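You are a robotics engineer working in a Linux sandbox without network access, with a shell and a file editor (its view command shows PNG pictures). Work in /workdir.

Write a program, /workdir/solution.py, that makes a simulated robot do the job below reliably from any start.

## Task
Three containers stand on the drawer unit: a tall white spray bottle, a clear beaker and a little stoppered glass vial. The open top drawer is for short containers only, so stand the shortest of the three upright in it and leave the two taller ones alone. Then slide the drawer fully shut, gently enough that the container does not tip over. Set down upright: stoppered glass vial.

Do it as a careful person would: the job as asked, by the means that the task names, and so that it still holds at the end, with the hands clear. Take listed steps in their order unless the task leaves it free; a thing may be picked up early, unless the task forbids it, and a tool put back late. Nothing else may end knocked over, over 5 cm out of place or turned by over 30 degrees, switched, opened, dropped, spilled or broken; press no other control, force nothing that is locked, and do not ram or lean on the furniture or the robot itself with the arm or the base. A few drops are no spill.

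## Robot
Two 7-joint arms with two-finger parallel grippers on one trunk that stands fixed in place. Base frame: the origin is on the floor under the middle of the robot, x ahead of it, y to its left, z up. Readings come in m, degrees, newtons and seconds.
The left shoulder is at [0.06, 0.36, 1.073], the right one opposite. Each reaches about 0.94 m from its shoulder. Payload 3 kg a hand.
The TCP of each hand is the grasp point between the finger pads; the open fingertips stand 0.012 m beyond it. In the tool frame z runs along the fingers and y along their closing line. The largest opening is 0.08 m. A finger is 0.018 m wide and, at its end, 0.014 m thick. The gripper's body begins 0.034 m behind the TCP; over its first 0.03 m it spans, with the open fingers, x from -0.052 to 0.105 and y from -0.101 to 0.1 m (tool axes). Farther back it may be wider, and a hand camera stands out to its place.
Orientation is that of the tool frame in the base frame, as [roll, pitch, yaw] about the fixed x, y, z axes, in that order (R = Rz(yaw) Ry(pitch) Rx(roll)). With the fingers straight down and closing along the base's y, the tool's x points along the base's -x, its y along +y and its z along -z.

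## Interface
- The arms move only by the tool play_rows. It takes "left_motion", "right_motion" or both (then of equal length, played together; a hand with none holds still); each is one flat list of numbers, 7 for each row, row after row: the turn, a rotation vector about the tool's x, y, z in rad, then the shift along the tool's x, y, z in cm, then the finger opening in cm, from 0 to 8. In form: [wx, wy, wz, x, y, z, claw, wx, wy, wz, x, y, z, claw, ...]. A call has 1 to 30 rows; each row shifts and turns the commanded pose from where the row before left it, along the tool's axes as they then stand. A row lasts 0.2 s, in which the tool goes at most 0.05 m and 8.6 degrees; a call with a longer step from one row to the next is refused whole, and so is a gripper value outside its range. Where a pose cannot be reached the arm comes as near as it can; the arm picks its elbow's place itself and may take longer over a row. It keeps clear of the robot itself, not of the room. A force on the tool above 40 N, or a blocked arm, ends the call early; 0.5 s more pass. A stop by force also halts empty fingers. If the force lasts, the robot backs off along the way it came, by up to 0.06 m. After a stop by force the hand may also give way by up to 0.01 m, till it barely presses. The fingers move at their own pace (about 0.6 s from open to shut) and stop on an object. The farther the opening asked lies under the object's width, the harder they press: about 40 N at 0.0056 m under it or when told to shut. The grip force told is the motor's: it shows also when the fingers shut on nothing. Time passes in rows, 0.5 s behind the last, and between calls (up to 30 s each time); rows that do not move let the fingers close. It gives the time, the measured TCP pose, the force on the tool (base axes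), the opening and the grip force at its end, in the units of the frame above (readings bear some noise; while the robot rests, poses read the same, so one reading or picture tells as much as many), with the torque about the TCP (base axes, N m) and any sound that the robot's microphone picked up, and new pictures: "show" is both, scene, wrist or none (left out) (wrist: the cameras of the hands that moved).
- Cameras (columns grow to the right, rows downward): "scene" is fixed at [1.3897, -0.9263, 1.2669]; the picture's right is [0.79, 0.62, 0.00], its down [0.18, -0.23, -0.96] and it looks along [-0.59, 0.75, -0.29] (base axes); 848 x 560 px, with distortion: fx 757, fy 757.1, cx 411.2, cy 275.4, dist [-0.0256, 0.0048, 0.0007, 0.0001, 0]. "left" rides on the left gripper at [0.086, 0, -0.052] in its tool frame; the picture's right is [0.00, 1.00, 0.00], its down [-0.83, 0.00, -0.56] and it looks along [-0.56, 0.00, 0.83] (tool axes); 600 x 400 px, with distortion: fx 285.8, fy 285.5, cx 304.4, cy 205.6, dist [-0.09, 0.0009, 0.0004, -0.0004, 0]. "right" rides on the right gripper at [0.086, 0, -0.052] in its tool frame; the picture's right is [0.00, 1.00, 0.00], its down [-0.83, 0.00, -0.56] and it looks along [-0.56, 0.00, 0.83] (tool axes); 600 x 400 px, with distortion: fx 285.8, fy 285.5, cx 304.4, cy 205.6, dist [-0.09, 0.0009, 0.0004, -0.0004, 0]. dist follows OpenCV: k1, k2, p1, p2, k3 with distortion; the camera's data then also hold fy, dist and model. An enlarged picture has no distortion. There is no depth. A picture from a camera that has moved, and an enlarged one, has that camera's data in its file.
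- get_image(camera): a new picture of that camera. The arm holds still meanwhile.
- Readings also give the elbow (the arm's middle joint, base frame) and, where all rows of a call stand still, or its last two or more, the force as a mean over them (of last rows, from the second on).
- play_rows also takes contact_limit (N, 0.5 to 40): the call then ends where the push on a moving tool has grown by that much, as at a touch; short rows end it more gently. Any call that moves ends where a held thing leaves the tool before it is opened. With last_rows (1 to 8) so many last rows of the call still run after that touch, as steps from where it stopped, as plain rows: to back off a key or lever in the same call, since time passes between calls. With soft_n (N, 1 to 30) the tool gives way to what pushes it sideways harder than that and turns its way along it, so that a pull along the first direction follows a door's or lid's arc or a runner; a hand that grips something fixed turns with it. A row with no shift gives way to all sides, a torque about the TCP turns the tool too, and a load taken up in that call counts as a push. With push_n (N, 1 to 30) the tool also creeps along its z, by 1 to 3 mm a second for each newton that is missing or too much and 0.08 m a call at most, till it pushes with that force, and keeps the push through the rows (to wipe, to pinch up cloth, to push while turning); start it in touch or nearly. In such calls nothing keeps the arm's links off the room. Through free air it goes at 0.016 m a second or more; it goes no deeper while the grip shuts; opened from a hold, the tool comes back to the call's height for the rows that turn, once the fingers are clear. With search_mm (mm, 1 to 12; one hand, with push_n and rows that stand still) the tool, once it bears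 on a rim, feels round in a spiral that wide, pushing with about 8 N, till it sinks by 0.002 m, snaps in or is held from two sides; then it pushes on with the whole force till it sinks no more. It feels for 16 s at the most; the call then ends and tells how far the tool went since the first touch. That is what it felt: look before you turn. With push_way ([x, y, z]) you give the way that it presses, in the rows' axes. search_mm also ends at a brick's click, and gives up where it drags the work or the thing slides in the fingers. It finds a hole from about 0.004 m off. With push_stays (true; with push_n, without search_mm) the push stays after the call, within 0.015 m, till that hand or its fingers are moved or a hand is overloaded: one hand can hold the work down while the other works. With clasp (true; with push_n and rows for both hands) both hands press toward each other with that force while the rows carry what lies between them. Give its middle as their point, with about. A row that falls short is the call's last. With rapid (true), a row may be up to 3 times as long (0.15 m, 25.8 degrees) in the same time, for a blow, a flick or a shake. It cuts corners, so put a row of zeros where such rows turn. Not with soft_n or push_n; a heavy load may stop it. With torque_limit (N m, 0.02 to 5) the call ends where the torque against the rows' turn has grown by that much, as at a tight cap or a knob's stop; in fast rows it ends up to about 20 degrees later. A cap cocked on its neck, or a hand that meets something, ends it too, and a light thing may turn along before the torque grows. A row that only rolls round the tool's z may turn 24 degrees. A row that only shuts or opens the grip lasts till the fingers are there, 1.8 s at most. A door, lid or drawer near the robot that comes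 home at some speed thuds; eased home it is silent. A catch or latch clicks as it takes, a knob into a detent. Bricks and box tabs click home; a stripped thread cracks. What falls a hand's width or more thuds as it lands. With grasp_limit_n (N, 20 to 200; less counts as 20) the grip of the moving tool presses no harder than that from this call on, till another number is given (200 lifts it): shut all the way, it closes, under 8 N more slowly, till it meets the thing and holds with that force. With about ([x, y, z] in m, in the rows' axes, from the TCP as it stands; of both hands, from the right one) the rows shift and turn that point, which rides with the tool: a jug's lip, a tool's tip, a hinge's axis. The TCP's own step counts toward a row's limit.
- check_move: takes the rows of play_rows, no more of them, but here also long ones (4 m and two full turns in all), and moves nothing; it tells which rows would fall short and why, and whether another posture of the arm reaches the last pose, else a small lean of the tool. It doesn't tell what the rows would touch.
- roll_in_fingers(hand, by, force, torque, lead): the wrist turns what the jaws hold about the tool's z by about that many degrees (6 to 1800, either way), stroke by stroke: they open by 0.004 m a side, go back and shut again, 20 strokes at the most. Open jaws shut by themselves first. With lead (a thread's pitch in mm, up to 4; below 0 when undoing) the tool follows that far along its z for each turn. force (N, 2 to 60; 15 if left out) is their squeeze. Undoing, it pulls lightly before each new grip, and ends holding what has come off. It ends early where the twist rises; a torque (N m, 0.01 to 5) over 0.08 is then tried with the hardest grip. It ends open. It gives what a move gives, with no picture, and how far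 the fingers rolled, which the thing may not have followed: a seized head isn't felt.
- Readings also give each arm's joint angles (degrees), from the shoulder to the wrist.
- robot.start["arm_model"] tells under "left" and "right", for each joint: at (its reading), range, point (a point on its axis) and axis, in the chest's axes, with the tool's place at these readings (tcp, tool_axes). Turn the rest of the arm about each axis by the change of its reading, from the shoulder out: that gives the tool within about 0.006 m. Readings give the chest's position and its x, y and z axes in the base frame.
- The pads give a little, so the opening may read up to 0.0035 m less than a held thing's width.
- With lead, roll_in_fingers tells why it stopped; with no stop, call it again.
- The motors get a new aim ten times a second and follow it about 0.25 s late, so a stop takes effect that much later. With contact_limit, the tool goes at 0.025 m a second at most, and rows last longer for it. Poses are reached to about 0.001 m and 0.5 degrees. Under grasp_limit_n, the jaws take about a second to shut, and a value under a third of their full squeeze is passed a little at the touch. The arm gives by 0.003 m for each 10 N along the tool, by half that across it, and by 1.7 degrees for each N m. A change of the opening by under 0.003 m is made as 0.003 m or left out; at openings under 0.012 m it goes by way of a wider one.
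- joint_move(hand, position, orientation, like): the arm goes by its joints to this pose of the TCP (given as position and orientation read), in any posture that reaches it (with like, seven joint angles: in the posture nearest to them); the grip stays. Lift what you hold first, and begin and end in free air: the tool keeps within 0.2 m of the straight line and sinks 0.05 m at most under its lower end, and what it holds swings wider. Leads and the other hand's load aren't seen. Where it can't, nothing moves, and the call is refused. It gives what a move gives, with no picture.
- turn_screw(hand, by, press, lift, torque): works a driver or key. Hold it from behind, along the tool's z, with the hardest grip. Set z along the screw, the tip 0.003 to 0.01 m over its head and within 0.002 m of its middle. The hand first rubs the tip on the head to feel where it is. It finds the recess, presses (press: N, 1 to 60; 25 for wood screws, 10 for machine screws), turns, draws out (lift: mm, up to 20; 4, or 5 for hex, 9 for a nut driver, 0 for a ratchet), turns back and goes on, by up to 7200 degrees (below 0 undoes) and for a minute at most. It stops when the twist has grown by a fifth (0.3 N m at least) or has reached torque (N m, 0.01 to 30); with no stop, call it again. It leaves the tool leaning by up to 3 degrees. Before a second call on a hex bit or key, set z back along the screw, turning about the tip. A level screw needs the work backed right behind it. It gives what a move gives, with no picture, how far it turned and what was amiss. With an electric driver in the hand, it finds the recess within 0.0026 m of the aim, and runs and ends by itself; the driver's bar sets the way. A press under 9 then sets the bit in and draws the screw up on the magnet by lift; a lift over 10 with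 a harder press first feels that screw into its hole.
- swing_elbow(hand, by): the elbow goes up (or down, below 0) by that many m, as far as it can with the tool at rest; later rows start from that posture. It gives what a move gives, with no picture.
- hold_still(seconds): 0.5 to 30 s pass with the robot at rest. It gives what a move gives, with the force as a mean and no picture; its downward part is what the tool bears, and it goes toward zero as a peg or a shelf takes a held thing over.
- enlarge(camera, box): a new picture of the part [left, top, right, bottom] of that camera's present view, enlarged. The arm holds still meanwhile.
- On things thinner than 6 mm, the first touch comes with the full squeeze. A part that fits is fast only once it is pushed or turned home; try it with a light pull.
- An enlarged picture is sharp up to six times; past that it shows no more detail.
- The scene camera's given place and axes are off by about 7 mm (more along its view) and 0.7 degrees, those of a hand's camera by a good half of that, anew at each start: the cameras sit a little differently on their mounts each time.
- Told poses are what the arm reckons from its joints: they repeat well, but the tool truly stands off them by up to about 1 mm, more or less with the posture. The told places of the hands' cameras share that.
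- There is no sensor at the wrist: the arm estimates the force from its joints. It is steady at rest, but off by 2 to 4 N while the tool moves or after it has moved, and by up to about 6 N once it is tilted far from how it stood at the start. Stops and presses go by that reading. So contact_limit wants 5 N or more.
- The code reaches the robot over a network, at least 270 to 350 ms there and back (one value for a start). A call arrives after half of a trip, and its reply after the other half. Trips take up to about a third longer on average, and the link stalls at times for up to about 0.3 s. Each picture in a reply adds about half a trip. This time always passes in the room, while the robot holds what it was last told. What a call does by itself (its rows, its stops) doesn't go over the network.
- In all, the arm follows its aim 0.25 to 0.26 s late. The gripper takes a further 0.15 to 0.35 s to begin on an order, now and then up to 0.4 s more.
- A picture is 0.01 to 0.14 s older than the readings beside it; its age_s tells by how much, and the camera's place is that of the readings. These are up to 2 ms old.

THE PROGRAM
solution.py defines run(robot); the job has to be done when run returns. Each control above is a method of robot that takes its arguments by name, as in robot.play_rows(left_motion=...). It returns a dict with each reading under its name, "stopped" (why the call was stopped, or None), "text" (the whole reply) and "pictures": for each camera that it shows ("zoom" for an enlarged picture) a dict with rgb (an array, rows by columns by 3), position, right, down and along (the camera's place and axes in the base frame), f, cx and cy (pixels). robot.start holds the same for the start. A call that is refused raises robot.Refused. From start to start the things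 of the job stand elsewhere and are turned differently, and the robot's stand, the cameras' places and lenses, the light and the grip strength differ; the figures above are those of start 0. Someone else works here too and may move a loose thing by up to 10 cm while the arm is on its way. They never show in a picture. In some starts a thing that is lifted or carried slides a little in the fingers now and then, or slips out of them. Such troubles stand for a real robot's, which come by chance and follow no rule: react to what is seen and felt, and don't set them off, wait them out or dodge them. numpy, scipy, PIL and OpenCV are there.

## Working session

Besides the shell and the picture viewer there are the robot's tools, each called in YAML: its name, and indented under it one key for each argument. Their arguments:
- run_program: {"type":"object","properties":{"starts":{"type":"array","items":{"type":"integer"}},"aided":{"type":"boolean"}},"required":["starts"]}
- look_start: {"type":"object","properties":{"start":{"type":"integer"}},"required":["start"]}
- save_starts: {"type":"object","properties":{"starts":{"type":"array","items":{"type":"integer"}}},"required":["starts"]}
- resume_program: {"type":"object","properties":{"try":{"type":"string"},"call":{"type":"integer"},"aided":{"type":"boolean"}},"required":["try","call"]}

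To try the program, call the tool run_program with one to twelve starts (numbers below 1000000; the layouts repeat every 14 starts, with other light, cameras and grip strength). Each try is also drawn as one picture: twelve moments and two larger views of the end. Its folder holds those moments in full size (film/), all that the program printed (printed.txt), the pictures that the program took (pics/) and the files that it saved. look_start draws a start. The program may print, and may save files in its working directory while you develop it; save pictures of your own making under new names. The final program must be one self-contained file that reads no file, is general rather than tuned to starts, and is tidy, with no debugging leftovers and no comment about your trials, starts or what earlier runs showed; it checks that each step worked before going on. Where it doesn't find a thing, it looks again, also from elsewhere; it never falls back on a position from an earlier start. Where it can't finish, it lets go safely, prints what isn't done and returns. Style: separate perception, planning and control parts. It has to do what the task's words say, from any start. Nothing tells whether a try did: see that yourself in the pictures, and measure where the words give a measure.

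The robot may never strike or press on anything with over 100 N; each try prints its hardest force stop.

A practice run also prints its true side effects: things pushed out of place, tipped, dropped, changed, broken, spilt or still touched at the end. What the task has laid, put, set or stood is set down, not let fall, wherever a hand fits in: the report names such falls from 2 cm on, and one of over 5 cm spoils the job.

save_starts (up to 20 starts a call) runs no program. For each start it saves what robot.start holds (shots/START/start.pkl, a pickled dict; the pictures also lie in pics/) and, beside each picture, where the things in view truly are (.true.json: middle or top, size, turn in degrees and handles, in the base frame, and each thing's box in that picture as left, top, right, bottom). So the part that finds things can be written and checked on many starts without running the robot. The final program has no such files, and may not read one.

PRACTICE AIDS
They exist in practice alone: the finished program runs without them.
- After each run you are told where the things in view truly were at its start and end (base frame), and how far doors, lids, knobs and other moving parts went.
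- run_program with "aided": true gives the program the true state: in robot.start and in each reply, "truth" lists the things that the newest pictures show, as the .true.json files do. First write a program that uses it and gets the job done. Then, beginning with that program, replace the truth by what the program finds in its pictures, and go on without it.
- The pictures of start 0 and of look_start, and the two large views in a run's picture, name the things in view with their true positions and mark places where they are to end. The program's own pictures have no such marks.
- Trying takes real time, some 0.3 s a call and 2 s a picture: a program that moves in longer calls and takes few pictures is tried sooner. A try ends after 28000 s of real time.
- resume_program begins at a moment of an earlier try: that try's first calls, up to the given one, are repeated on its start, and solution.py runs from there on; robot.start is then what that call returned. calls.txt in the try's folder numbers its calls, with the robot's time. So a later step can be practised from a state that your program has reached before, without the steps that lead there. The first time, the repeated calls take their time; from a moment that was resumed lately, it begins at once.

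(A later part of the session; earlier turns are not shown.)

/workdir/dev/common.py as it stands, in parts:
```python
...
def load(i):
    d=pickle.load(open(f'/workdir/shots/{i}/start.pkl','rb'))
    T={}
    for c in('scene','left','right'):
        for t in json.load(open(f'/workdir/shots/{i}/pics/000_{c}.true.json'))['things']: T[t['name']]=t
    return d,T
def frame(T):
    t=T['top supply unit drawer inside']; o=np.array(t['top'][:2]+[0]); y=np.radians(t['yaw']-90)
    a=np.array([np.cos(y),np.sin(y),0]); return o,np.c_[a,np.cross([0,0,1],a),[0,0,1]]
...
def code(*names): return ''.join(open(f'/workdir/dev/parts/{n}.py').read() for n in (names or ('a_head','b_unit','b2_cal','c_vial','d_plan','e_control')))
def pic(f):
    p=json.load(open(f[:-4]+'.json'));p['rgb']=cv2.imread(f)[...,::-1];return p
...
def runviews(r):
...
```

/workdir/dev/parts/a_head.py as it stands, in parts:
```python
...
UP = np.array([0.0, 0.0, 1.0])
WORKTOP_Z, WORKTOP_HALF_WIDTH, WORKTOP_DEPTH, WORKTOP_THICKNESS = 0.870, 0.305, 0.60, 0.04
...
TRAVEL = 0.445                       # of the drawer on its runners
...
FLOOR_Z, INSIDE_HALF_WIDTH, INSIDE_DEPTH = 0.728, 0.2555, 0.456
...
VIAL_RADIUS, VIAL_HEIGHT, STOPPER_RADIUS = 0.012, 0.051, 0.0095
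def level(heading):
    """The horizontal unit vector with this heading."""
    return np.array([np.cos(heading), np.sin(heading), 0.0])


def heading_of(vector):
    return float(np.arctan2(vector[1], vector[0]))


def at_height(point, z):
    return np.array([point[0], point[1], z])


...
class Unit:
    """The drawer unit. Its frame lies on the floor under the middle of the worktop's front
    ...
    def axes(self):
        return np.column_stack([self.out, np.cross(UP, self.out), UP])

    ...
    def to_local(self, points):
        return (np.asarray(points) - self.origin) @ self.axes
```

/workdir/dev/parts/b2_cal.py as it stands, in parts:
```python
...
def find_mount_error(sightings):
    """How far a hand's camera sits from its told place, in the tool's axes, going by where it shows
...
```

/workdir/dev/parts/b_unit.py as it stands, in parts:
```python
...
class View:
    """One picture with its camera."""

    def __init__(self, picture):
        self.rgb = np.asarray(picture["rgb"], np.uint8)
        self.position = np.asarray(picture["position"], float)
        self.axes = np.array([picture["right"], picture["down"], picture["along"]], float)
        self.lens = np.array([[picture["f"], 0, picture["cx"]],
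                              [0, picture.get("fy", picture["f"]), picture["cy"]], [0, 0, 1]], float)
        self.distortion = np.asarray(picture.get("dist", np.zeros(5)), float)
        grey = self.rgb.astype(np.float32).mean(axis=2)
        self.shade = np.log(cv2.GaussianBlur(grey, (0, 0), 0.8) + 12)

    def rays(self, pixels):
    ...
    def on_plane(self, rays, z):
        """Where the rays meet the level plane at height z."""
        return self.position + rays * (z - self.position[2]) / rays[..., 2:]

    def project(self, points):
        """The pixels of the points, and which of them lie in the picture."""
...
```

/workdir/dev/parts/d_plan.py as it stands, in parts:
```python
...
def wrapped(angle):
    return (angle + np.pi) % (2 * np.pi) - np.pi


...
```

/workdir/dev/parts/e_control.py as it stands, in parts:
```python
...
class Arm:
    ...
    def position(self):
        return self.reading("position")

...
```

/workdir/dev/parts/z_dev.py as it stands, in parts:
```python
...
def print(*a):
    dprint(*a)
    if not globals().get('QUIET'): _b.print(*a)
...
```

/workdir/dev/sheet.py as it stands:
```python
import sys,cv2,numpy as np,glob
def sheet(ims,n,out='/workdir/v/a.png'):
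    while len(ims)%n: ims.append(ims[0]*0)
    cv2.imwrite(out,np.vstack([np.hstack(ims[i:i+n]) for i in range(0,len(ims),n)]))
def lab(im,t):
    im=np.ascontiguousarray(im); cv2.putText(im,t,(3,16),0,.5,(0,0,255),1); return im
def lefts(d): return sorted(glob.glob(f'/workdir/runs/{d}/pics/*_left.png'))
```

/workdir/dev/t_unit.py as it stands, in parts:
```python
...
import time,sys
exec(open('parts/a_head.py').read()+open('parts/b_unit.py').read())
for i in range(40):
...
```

```bash
cd /workdir/dev && cat > /tmp/s.py <<'E'
from sheet import *
ims=[]
for r in ('006_start20','006_start22','006_start21'):
    L=lefts(r); print(r,len(L))
    for f in [L[2],L[4],L[5]]: ims.append(lab(cv2.imread(f),r+f[-13:-9]))
sheet(ims,3)
E
PYTHONPATH=. python /tmp/s.py; python -c "
import json
d=json.load(open('/workdir/runs/006_start20/truth.json'))
print(d[-1])"
```

```text
[33, [{'name': 'stoppered vial', 'centre': [0.748, 0.202, 0.881], 'size': [0.025, 0.025, 0.048], 'yaw': -97.0, 'tilt': 93, 'foot_top_z': [0.862, 0.9]}, {'name': 'top supply unit drawer inside', 'top': [0.68, -0.098, 0.728], 'size': [0.511, 0.456], 'yaw': -45.0}, {'name': 'top supply unit drawer', 'centre': [0.634, -0.144, 0.744], 'handles': [[0.47, -0.308, 0.761]], 'moves': 'slides', 'axis': [-0.71, -0.71, 0.0], 'now': 0.445, 'shut_open': [0.0, 0.445]}, {'name': 'rubber stopper', 'centre': [0.726, 0.206, 0.88], 'size': [0.019, 0.019, 0.01], 'yaw': -97.0, 'tilt': 93, 'foot_top_z': [0.866, 0.893]}, {'name': 'waste beaker', 'centre': [0.975, 0.23, 0.917], 'size': [0.075, 0.071, 0.095], 'yaw': -135.0, 'tilt': 0, 'foot_top_z': [0.87, 0.965]}, {'name': 'cleanroom sponge', 'centre': [0.989, 0.041, 0.883], 'corners': [[1.036, 0.022, 0.881], [0.987, 0.093, 0.885], [0.941, 0.06, 0.885], [0.99, -0.011, 0.885]], 'top_z': 0.896},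 {'name': 'funnel', 'centre': [0.965, 0.432, 0.932], 'size': [0.135, 0.115, 0.125], 'yaw': -115.0, 'tilt': 0, 'foot_top_z': [0.87, 0.995]}]]Traceback (most recent call last):
  File "/tmp/s.py", line 1, in <module>
    from sheet import *
  File "/workdir/dev/sheet.py", line 1, in <module>
    import sys,cv2,numpy as np,glob
ModuleNotFoundError: No module named 'cv2'
```

View /workdir/v/a.png

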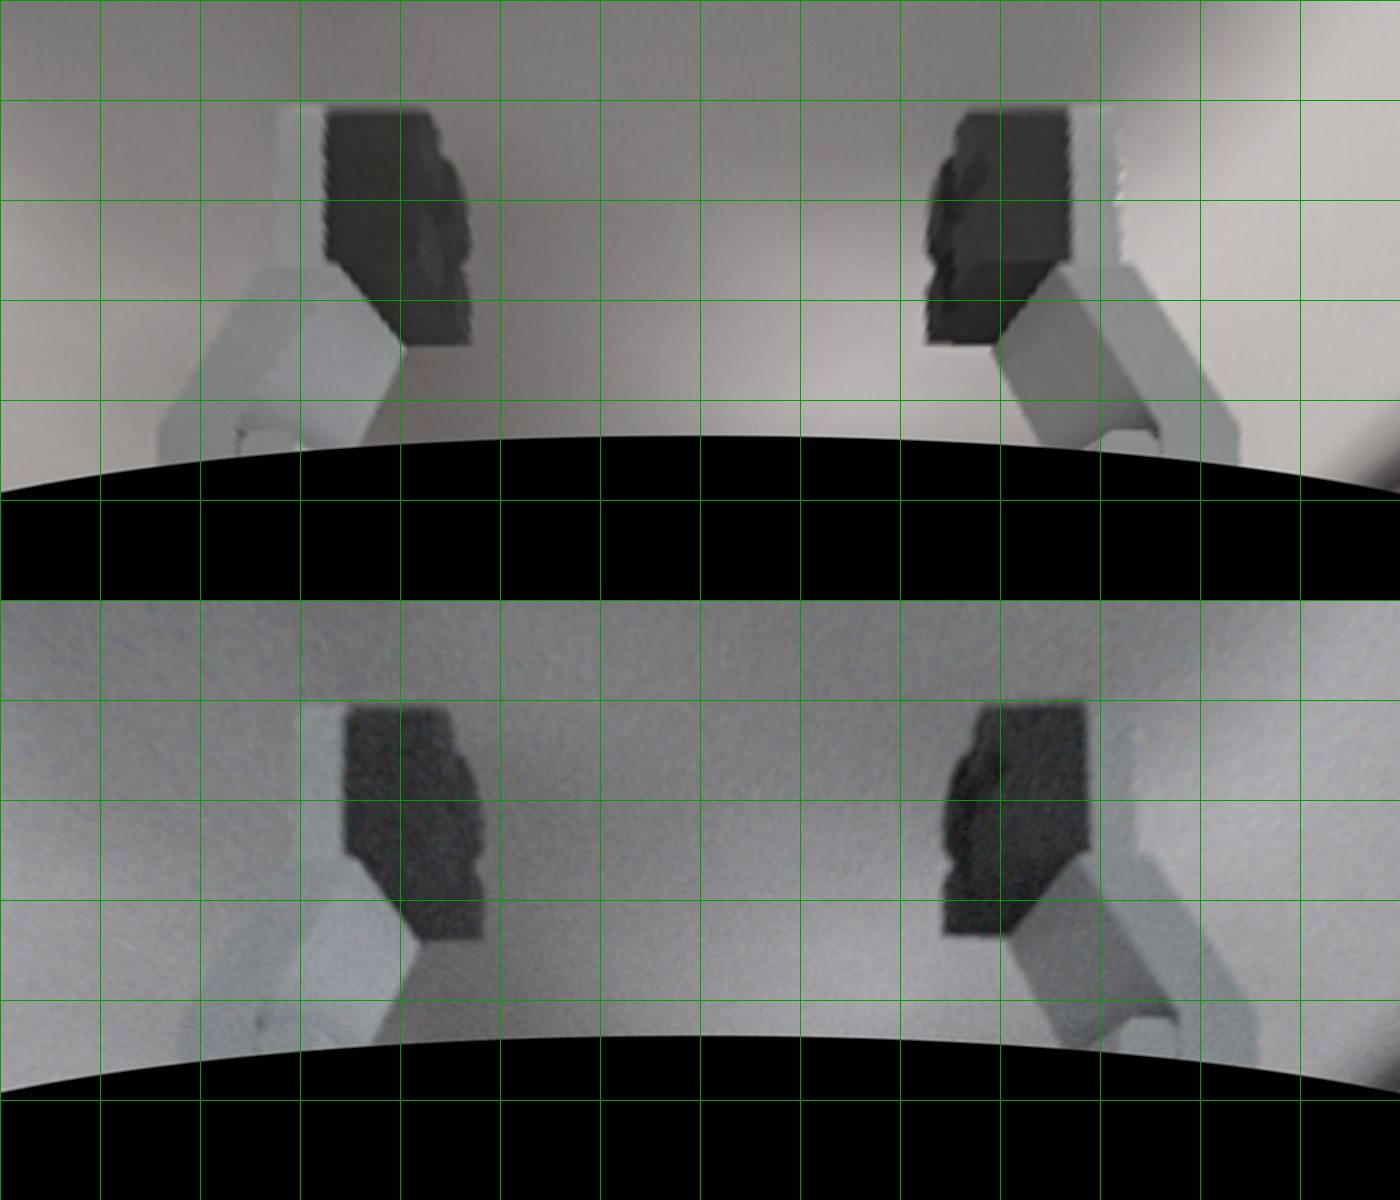

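```bash
cd /workdir/dev && cp /tmp/s.py s.py && python s.py
```

```text
006_start20 8
006_start22 8
006_start21 8
```

View /workdir/v/a.png

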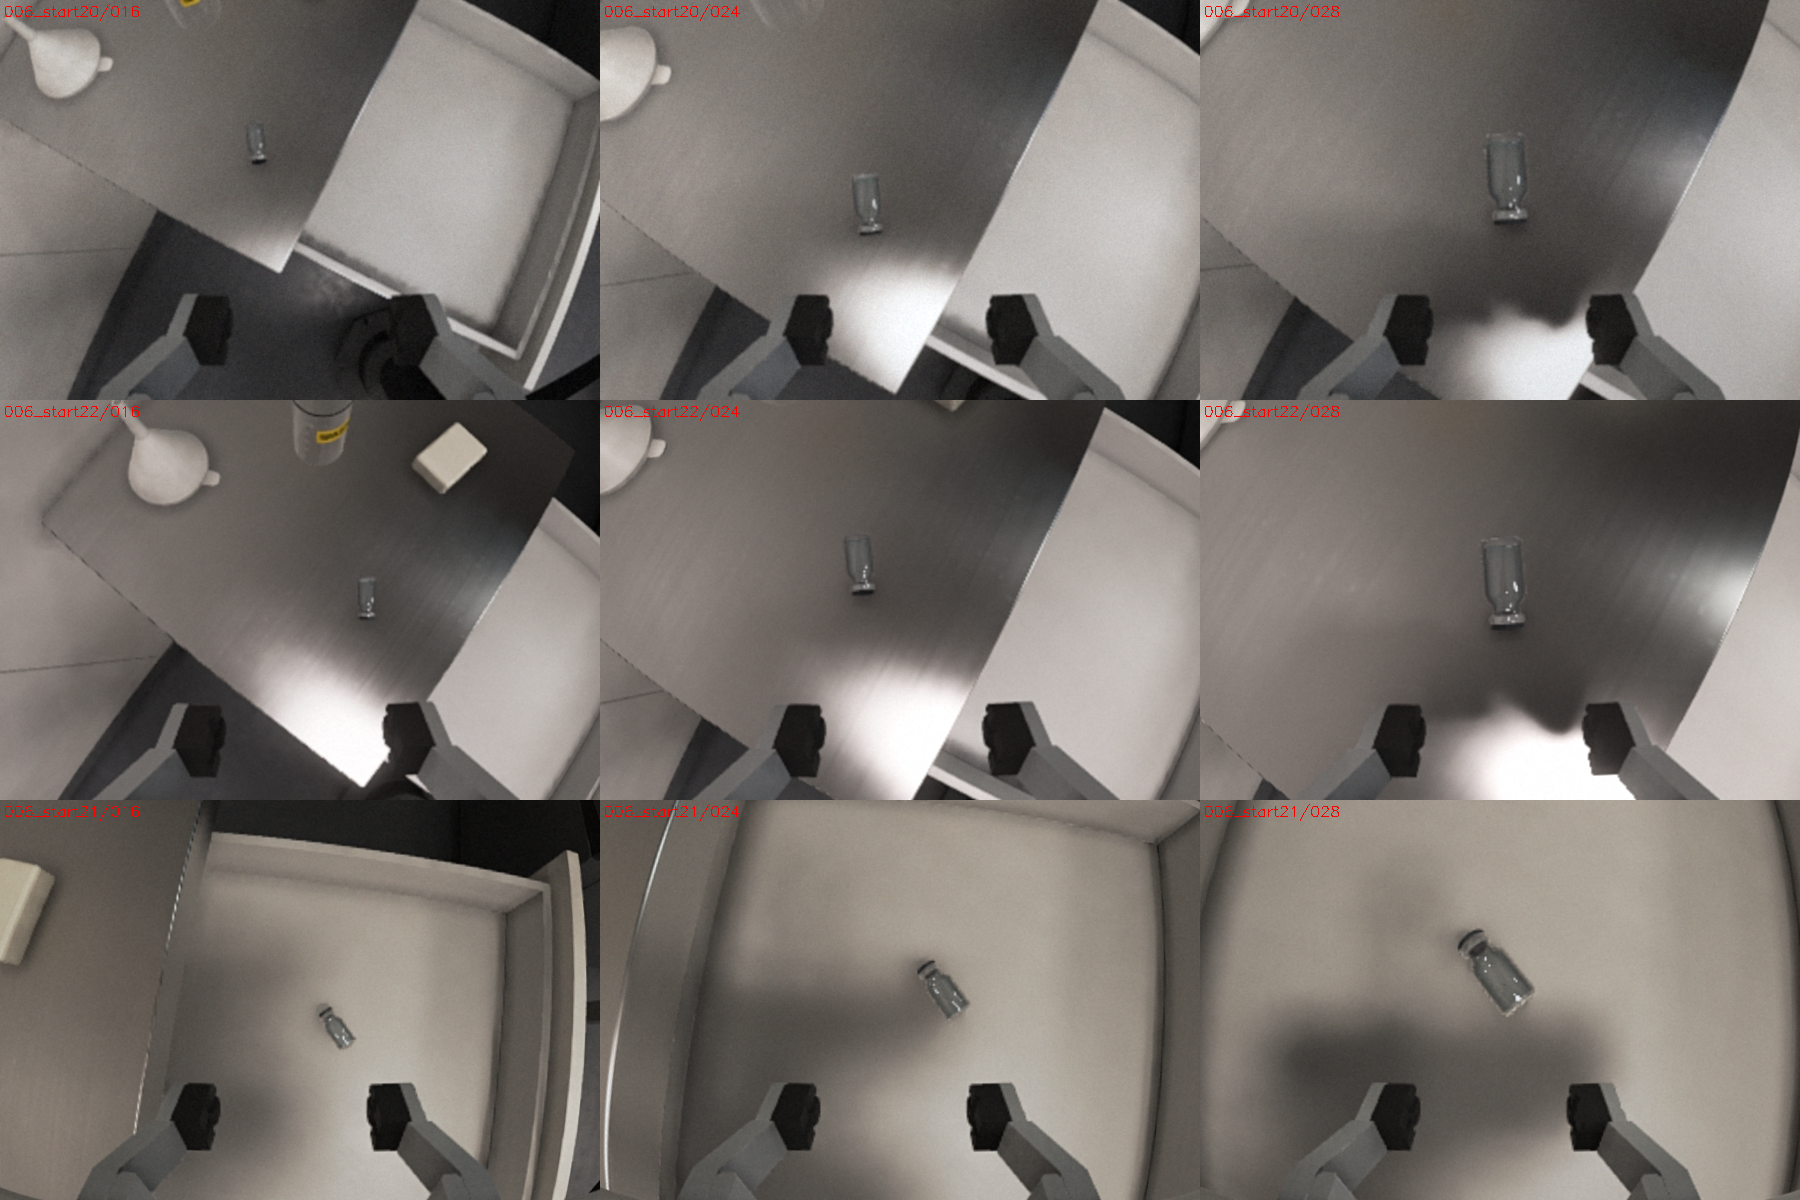

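```bash
cd /workdir/dev && ls /workdir/runs | tr '\n' ' ' && cat > data.py <<'E'
from common import *
import os,sys
exec(code())
def build():
    D=[]
    for d in sorted(glob.glob('/workdir/runs/00[3-6]_start*')):
        r=d.split('/')[-1]; i=int(r.split('start')[1])
        try: RV=runviews(r)
        except Exception as e: print(r,e); continue
        if not RV: continue
        _,T=load(i); o,A=frame(T)
        st,_=load(i); V={c:View(p) for c,p in st['pictures'].items()}
        S=[(View(pic(f)),p,a,w) for f,p,a,w,t in RV]
        e=find_mount_error([s for s in S if s[3]>.05][:2])
        t=T['top supply unit drawer inside']; y=np.radians(t['yaw']-90)
        u=Unit(np.zeros(3),y,TRAVEL); u=Unit(at_height(t['top'],0)-(u.inner_front-INSIDE_DEPTH/2)*u.out,y,TRAVEL)
        TR=json.load(open(d+'/truth.json')) if os.path.exists(d+'/truth.json') else []
        for f,p,a,w,t in RV:
            stp=None
            if t:
                for n,th in TR:
                    th={x['name']:x for x in th}
                    if th.get('stoppered vial',{}).get('centre')==t[0] and 'rubber stopper' in th: stp=th['rubber stopper']['centre']
            D.append(dict(run=r,f=f,pos=p,axes=a,w=w,truth=t,stopper=stp,e=a@e,unit=(u.origin,u.heading,u.opening)))
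    pickle.dump(D,open('data.pkl','wb')); print(len(D))
def view(d):
    v=View(pic(d['f'])); v.position=v.position+d['e']; return v
if __name__=='__main__': build()
E
OPENBLAS_NUM_THREADS=1 python data.py
cat > s.py <<'E'
from data import *
from sheet import *
D=pickle.load(open('data.pkl','rb'))
rng=np.random.default_rng(0); ims=[]
G=[d for d in D if d['truth'] and d['w']>.05]
G=[d for d in G if view(d).project(np.array(d['truth'][0]))[1]]
S=[d for d in G if d['truth'][1]<10]; L=[d for d in G if d['truth'][1]>10]
print(len(S),len(L))
for d in list(rng.choice(S,40,replace=False))+list(rng.choice(L,20,replace=False)):
    v=view(d); c=np.array(d['truth'][0]); px=v.project(c)[0]; dist=np.linalg.norm(c-v.position); s=150/(286*.075/dist)
    M=np.array([[s,0,75-s*px[0]],[0,s,75-s*px[1]]])
    ims.append(lab(cv2.warpAffine(v.rgb[...,::-1].copy(),M,(150,150),flags=cv2.INTER_CUBIC),'%.2f'%dist))
sheet(ims,10)
E
python s.py
```

```text
003_start0 004_start1 004_start10 004_start3 004_start4 004_start7 004_start9 005_start11 005_start12 005_start13 005_start14 005_start15 005_start16 005_start17 005_start18 005_start2 005_start5 005_start6 005_start8 006_start20 006_start21 006_start22 006_start23 006_start25 006_start26 006_start30 006_start34 006_start36 334
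127 31
```

View /workdir/v/a.png

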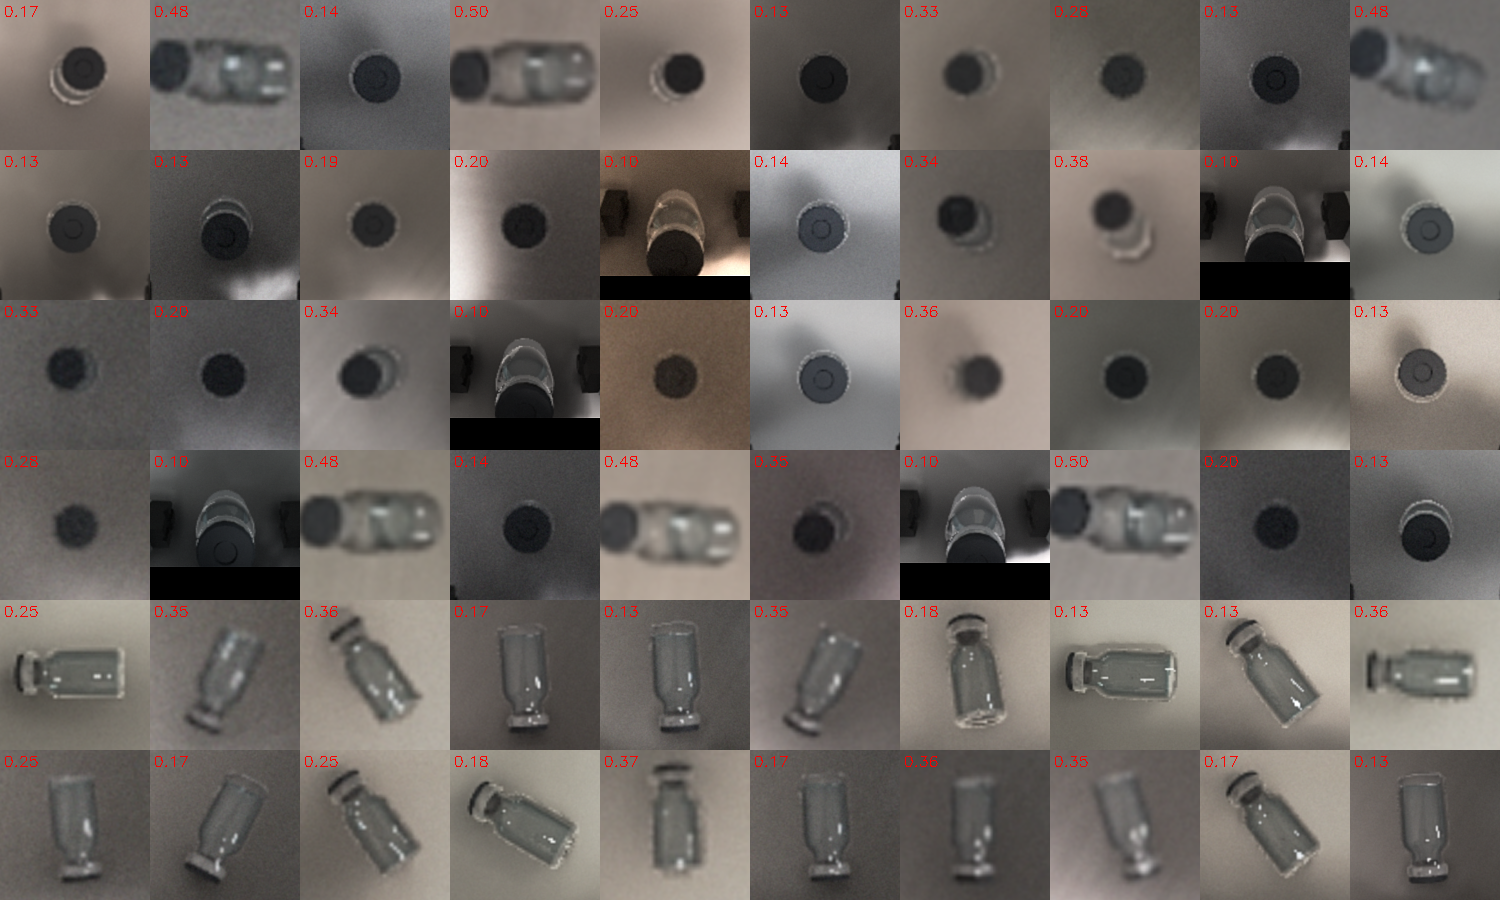

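```bash
cd /workdir/dev && python - <<'E'
s=open('parts/b_unit.py').read()
s=s.replace('''        self.rgb = np.asarray(picture["rgb"], np.uint8)
        self.position = np.asarray(picture["position"], float)
''','''        self.rgb = np.asarray(picture["rgb"], np.uint8)  #DEV
        self.position = np.asarray(picture["position"], float) + mount_error
''').replace('def __init__(self, picture):','def __init__(self, picture, mount_error=0.0):')
s=s.replace('''        grey = self.rgb.astype(np.float32).mean(axis=2)
        self.shade = np.log(cv2.GaussianBlur(grey, (0, 0), 0.8) + 12)
''','''        rgb = cv2.GaussianBlur(np.asarray(picture["rgb"], np.float32), (0, 0), 0.8) + 12
        self.shade = np.log(rgb.mean(axis=2))
        self.warmth = np.log(rgb[..., 0] / rgb[..., 2])
''')
open('parts/b_unit.py','w').write(s)
E
cat > parts/c_vial.py <<'E'


@dataclass(frozen=True)
class Vial:
    """The vial as seen: its middle, the way from its foot to its stopper, and the height of its ground."""
    middle: np.ndarray
    axis: np.ndarray
    ground: float
    score: float

    @property
    def upright(self):
        return self.axis[2] > 0.9

    @property
    def stowed(self):
        return self.upright and self.ground == FLOOR_Z


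def clear_of_fingers(view, points):
    """Which of the points a hand's camera shows beyond its own fingers."""
    local = (points - view.position) @ view.axes.T
    return view.project(points)[1] & (local[..., 1] < 0.27 * local[..., 2])


def points_over(ground, height, view, unit, cell):
    """A grid of points that high over the worktop, or over the drawer's floor where the worktop
    doesn't hide them. Its rows and columns run along the unit's axes."""
    z = ground + height
    out, across = (-WORKTOP_DEPTH, 0.0), (-WORKTOP_HALF_WIDTH, WORKTOP_HALF_WIDTH)
    if ground == FLOOR_Z:
        camera_out, _, camera_z = unit.to_local(view.position)
        hidden = max(camera_out * (z - edge) / (camera_z - edge) for edge in (WORKTOP_Z, WORKTOP_Z - WORKTOP_THICKNESS))
        back = np.clip(hidden, unit.inner_front - INSIDE_DEPTH, unit.inner_front - 0.03)
        out, across = (back, unit.inner_front), (-INSIDE_HALF_WIDTH, INSIDE_HALF_WIDTH)
    grids = np.meshgrid(np.arange(*out, cell), np.arange(*across, cell), [z], indexing="ij")
    return unit.origin + np.concatenate(grids, axis=-1) @ unit.axes.T


def from_above(view, image, points):
    """One of the view's images as it looks from straight above a level grid of points."""
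    cell = np.linalg.norm(points[1, 0] - points[0, 0])
    pixels_per_cell = cell * view.lens[0, 0] / (view.position[2] - points[0, 0, 2])
    smooth = cv2.GaussianBlur(image, (0, 0), max(0.3, 0.5 * pixels_per_cell))
    pixels = view.project(points)[0].astype(np.float32)
    return cv2.remap(smooth, pixels, None, cv2.INTER_LINEAR, borderMode=cv2.BORDER_REPLICATE)


def shifted(image, offset):
    """The image as sampled `offset` (rows, columns) away from each pixel."""
    move = np.array([[1, 0, offset[1]], [0, 1, offset[0]]], np.float32)
    return cv2.warpAffine(image, move, image.shape[::-1], flags=cv2.INTER_LINEAR | cv2.WARP_INVERSE_MAP,
                          borderMode=cv2.BORDER_REPLICATE)


def disc_score(image, radius, rim):
    """How sharply the image's value rises outward all round a circle about each pixel."""
    steps = []
    for angle in np.linspace(0, 2 * np.pi, 16, endpoint=False):
        inner, outer = (shifted(image, level(angle) * (radius + side * rim)) for side in (-1, 1))
        steps.append(outer - inner - 0.5 * np.abs(inner - image))
    return np.sort(steps, axis=0)[1:10].mean(axis=0)


def match_standing_vial(view, unit, ground):
    """The best match for the round top of the stopper, which is darker or bluer than the ground."""
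    cell = 0.001
    points = points_over(ground, VIAL_HEIGHT, view, unit, cell)
    rim = max(0.0016, 1.8 * (view.position[2] - ground - VIAL_HEIGHT) / view.lens[0, 0])
    dark, blue = (disc_score(from_above(view, image, points), STOPPER_RADIUS / cell, rim / cell)
                  for image in (view.shade, view.warmth))
    score = (np.maximum(dark, 0) + BLUE * np.maximum(blue, 0)) * clear_of_fingers(view, points)
    i, j = np.unravel_index(score.argmax(), score.shape)
    match_standing_vial.parts = dark[i, j], blue[i, j]  #DEV
    window = np.s_[max(i - 3, 0):i + 4, max(j - 3, 0):j + 4]
    weights = np.maximum(score[window] - 0.5 * score[i, j], 1e-9)
    centre = np.tensordot(weights, points[window], 2) / weights.sum()
    return Vial(at_height(centre, ground + VIAL_HEIGHT / 2), UP, ground, float(score[i, j]))


BLUE = 2.0
# Half of the lying vial's outline, part by part: mm from its foot, mm from its axis, and the
# outward normal in degrees from the axis.
VIAL_OUTLINE = (
    [(4, 11.5, 90), (10, 11.5, 90), (16, 11.5, 90), (22, 11.5, 90), (28, 11.5, 90)],
    [(0, 3, 180), (0, 8, 180)],
    [(35, 9.8, 50), (39, 6.8, 90), (45, 9.5, 90)],
    [(50, 2, 0), (50, 6, 0)])


def outline_score(slopes, heading, cell):
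    """How well the edges about each pixel fit a vial that lies there with this heading."""
    parts = []
    for part, side in itertools.product(VIAL_OUTLINE, (-1, 1)):
        fit = 0.0
        for along, aside, normal in part:
            place = (along / 1000 - VIAL_HEIGHT / 2) * level(heading) + side * aside / 1000 * level(heading + np.pi / 2)
            outward = level(heading + side * np.radians(normal))
            edge = (np.abs(slopes[0] * outward[0] + slopes[1] * outward[1])
                    - 0.7 * np.abs(slopes[0] * outward[1] - slopes[1] * outward[0])).astype(np.float32)
            fit += shifted(edge, place / cell) - 0.7 * np.abs(shifted(edge, (place + 0.007 * outward) / cell))
        parts.append(fit / len(part))
    return (np.mean(parts, axis=0) + np.minimum(parts[0], parts[1])) / 2


def match_lying_vial(view, unit, ground):
    """The best match for the outline of a vial on its side."""
    cell = 0.001
    points = points_over(ground, VIAL_RADIUS, view, unit, cell)
    shade = from_above(view, view.shade, points)
    slopes = np.array(np.gradient(shade - cv2.GaussianBlur(shade, (0, 0), 5)))
    slopes *= clear_of_fingers(view, points) / (np.linalg.norm(slopes, axis=0) + SOFT)
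    best, window = None, np.s_[:, :]
    for stride, step in ((2, 10), (1, 3)):
        near = points[window][::stride, ::stride]
        headings = np.radians(np.arange(0, 360, step))
        scores = np.array([outline_score([s[window][::stride, ::stride] for s in slopes], heading, stride * cell)
                           for heading in headings])
        k, i, j = np.unravel_index(scores.argmax(), scores.shape)
        best = Vial(near[i, j], level(unit.heading + headings[k]), ground, float(scores[k, i, j]))
        window = np.s_[max(stride * i - 45, 0):stride * i + 45, max(stride * j - 45, 0):stride * j + 45]
    return best
SOFT = 0.015


def find_clutter(view, unit, vial):
    """Points on the sharp outlines of the other things on the worktop; its reflections are soft."""
    fine = cv2.GaussianBlur(view.shade, (0, 0), 1.0)
    sharp = np.abs(fine - cv2.GaussianBlur(fine, (0, 0), 2.5)) > 0.035
    labels, _ = ndimage.label(sharp, np.ones((3, 3)))
    sharp &= np.bincount(labels.ravel())[labels] > 30
    pixels = np.argwhere(sharp)[::5, ::-1]
    if not len(pixels):
        return np.zeros((0, 3))
    rays = view.rays(pixels)
    rays = rays[rays[:, 2] < -0.1]
    points = view.on_plane(rays, WORKTOP_Z + 0.01)
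    out, across, _ = unit.to_local(points).T
    beside_vial = np.linalg.norm(np.cross(rays, vial.middle - view.position), axis=1) / np.linalg.norm(rays, axis=1)
    return points[(out < -0.025) & (out > 0.025 - WORKTOP_DEPTH) & (np.abs(across) < WORKTOP_HALF_WIDTH - 0.03)
                  & (beside_vial > (0.026 if vial.upright else 0.036)) & clear_of_fingers(view, points)]
E
cat > t_v.py <<'E'
from data import *
import multiprocessing as mp,time
cv2.setNumThreads(1)
D=pickle.load(open('data.pkl','rb'))
def one(d):
    v=view(d); u=Unit(*d['unit']); out=[]
    if v.axes[2,2]>-.8: return out
    if d['w']<.05: return out
    for g in (WORKTOP_Z,FLOOR_Z):
        if v.position[2]<max(g+.14,.89): continue
        for kind,f in (('S',match_standing_vial),('L',match_lying_vial)):
            if kind not in sys.argv[1]: continue
            t=time.time(); r=f(v,u,g); t=time.time()-t
            c=np.array(d['truth'][0]) if d['truth'] else None
            there=c is not None and 0<c[2]-g<.03 and (d['truth'][1]<10)==(kind=='S') and bool(clear_of_fingers(v,c+(kind=='S')*.027*UP))
            err=np.linalg.norm((r.middle-c)[:2]) if c is not None else 9
            ang=None
            if there and kind=='L' and d['stopper']: ang=np.degrees(wrapped(heading_of(r.axis)-heading_of(np.array(d['stopper'])-c)))
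            out.append(dict(kind=kind,g=g,there=there,err=err,ang=ang,s=r.score,f=d['f'][14:],h=v.position[2]-g,t=t,parts=getattr(f,'parts',None),loc=u.to_local(r.middle)[:2]))
    return out
R=sum(mp.Pool().map(one,D),[])
pickle.dump(R,open('R.pkl','wb'))
for kind in sys.argv[1]:
    K=[r for r in R if r['kind']==kind]
    T=[r for r in K if r['there'] and r['err']<.012]; M=[r for r in K if r['there'] and r['err']>=.012]; F=[r for r in K if r['err']>=.012 or (kind=='L' and not r['there'])]
    print(kind,'true',len(T),'missed',len(M),'time',np.mean([r['t'] for r in K]).round(2),'score pct',np.percentile([r['s'] for r in T],[0,5,25,50,100]),'err',np.percentile([r['err'] for r in T],[50,90,100]))
    sh=lambda r:print('   ',r['f'],r['g'],'h%.2f s%.2f err%.3f'%(r['h'],r['s'],r['err']),r['ang'] and round(r['ang']),r['parts'] and np.round(r['parts'],2),r['loc'].round(2))
    print(' weakest'); [sh(r) for r in sorted(T,key=lambda r:r['s'])[:4]]
    if kind=='L': print(' angle',[round(r['ang']) for r in T if r['ang'] is not None])
    print(' missed'); [sh(r) for r in M[:6]]
    print(' false'); [sh(r) for r in sorted(F,key=lambda r:-r['s'])[:6]]
E
nproc; OPENBLAS_NUM_THREADS=1 python t_v.py SL
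```

```text
2
S true 94 missed 0 time 0.27 score pct [0.2512 0.4403 0.5403 0.599  1.0383] err [0.0012 0.0029 0.006 ]
 weakest
    004_start4/pics/012_left.png 0.87 h0.16 s0.25 err0.001 None [0.06 0.1 ] [-0.13 -0.17]
    005_start13/pics/006_left.png 0.87 h0.35 s0.40 err0.001 None [0.32 0.04] [-0.13 -0.04]
    004_start10/pics/004_left.png 0.87 h0.37 s0.42 err0.002 None [0.35 0.04] [-0.18 -0.1 ]
    006_start36/pics/004_left.png 0.87 h0.30 s0.43 err0.002 None [0.35 0.04] [-0.17 -0.1 ]
 missed
 false
    006_start22/pics/016_left.png 0.87 h0.36 s0.14 err0.228 None [ 0.14 -0.  ] [-0.27 -0.3 ]
    006_start36/pics/020_left.png 0.87 h0.37 s0.14 err0.213 None [0.13 0.01] [-0.26 -0.28]
    006_start20/pics/020_left.png 0.87 h0.36 s0.13 err0.154 None [ 0.13 -0.02] [-0.2  -0.28]
    006_start20/pics/016_left.png 0.728 h0.51 s0.13 err0.192 None [ 0.13 -0.01] [ 0.07 -0.25]
    006_start22/pics/020_left.png 0.87 h0.36 s0.11 err0.198 None [ 0.11 -0.  ] [-0.24 -0.28]
    006_start20/pics/016_left.png 0.87 h0.36 s0.11 err0.142 None [ 0.11 -0.01] [-0.15 -0.3 ]
L true 26 missed 0 time 1.85 score pct [0.3983 0.4009 0.4343 0.4968 0.6016] err [0.0026 0.0046 0.0059]
 weakest
    006_start20/pics/016_left.png 0.87 h0.36 s0.40 err0.000 1 None [-0.1  -0.16]
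    006_start21/pics/020_left.png 0.728 h0.37 s0.40 err0.003 3 None [0.16 0.06]
    006_start22/pics/016_left.png 0.87 h0.36 s0.40 err0.001 -179 None [-0.14 -0.11]
    006_start36/pics/016_left.png 0.87 h0.36 s0.42 err0.004 1 None [-0.13 -0.11]
 angle [1, 4, 1, 1, 4, 0, 3, 0, 3, 0, -179, 1, 1, 4, 1, 0, -5, 1, 1, -2, 1, 1, 1, -2, -2, 1]
 missed
 false
    004_start4/pics/010_left.png 0.87 h0.23 s0.45 err0.214 None None [-0.29 -0.02]
    005_start5/pics/006_left.png 0.87 h0.35 s0.42 err0.207 None None [-0.28  0.12]
    005_start12/pics/006_left.png 0.87 h0.36 s0.41 err0.208 None None [-0.28  0.12]
    005_start11/pics/009_left.png 0.87 h0.23 s0.38 err0.243 None None [-0.16  0.07]
    004_start3/pics/011_left.png 0.87 h0.16 s0.38 err0.085 None None [-0.16  0.08]
    005_start14/pics/004_left.png 0.87 h0.37 s0.37 err0.006 None None [-0.14 -0.03]
```

```bash
cd /workdir/dev && python - <<'E'
s=open('parts/c_vial.py').read()
a=s.index('def match_lying_vial'); b=s.index('def find_clutter')
s=s[:a]+'''def match_lying_vial(view, unit, ground):
    """The best match for the outline of a vial on its side, with plain ground all round it."""
    cell, reach = 0.001, 38
    points = points_over(ground, VIAL_RADIUS, view, unit, cell)
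    shade = from_above(view, view.shade, points)
    slopes = np.array(np.gradient(shade - cv2.GaussianBlur(shade, (0, 0), 5)))
    steepness = np.linalg.norm(slopes, axis=0)
    sharp = np.where(clear_of_fingers(view, points), steepness ** 2 / (steepness ** 2 + 0.02 ** 2), 1)
    ring = cv2.circle(np.zeros((2 * reach + 1,) * 2, np.uint8), (reach, reach), reach, 1)
    busy_round = cv2.dilate(cv2.GaussianBlur(sharp, (0, 0), 2), ring)
    alone = cv2.GaussianBlur(sharp, (0, 0), 14) - busy_round
    i, j = np.unravel_index(alone.argmax(), alone.shape)
    rows, columns = (slice(max(k - 50, 0), k + 50) for k in (i, j))
    slopes = (slopes / (steepness + 0.015))[:, rows, columns]
    headings = np.radians(np.arange(0, 360, 3))
    scores = np.array([outline_score(slopes, heading, cell) for heading in headings])
    k, m, n = np.unravel_index(scores.argmax(), scores.shape)
    match_lying_vial.parts = alone[i, j], busy_round[i, j], scores.max(), scores[(k + np.arange(55, 66)) % 120].max()  #DEV
    score = scores[k, m, n] - 0.5 * busy_round[i, j]
    return Vial(points[rows, columns][m, n], level(unit.heading + headings[k]), ground, float(score))


'''+s[b:]
open('parts/c_vial.py','w').write(s)
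E
OPENBLAS_NUM_THREADS=1 python t_v.py L
```

```text
L true 25 missed 1 time 0.55 score pct [0.295  0.3222 0.3648 0.4101 0.5532] err [0.0026 0.0044 0.0059]
 weakest
    006_start20/pics/016_left.png 0.87 h0.36 s0.29 err0.000 1 [0.25 0.21 0.4  0.34] [-0.1  -0.16]
    006_start22/pics/016_left.png 0.87 h0.36 s0.32 err0.001 -179 [0.28 0.17 0.4  0.39] [-0.14 -0.11]
    006_start21/pics/016_left.png 0.728 h0.37 s0.34 err0.005 0 [0.35 0.18 0.43 0.36] [0.16 0.06]
    006_start20/pics/028_left.png 0.87 h0.18 s0.34 err0.002 1 [0.2  0.31 0.49 0.41] [-0.1  -0.16]
 angle [1, 4, 1, 1, 4, 0, 3, 0, 3, 0, -179, 1, 1, 4, 1, -5, 1, 1, -2, 1, 1, 1, -2, -2, 1]
 missed
    006_start23/pics/017_left.png 0.87 h0.36 s-0.10 err0.497 -153 [0.4  0.39 0.1  0.08] [-0.54 -0.3 ]
 false
    006_start26/pics/032_left.png 0.728 h0.19 s0.27 err0.016 None [0.53 0.04 0.29 0.26] [0.18 0.06]
    006_start30/pics/025_left.png 0.728 h0.27 s0.26 err0.014 None [0.47 0.02 0.27 0.24] [0.2  0.05]
    006_start26/pics/024_left.png 0.728 h0.27 s0.26 err0.013 None [0.52 0.03 0.27 0.25] [0.18 0.06]
    005_start6/pics/030_left.png 0.728 h0.18 s0.26 err0.011 None [0.31 0.07 0.29 0.29] [0.19 0.04]
    004_start1/pics/009_left.png 0.87 h0.22 s0.26 err0.010 None [0.3  0.08 0.29 0.28] [-0.13 -0.15]
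    004_start3/pics/009_left.png 0.87 h0.22 s0.25 err0.009 None [0.36 0.08 0.29 0.28] [-0.13 -0.01]
```

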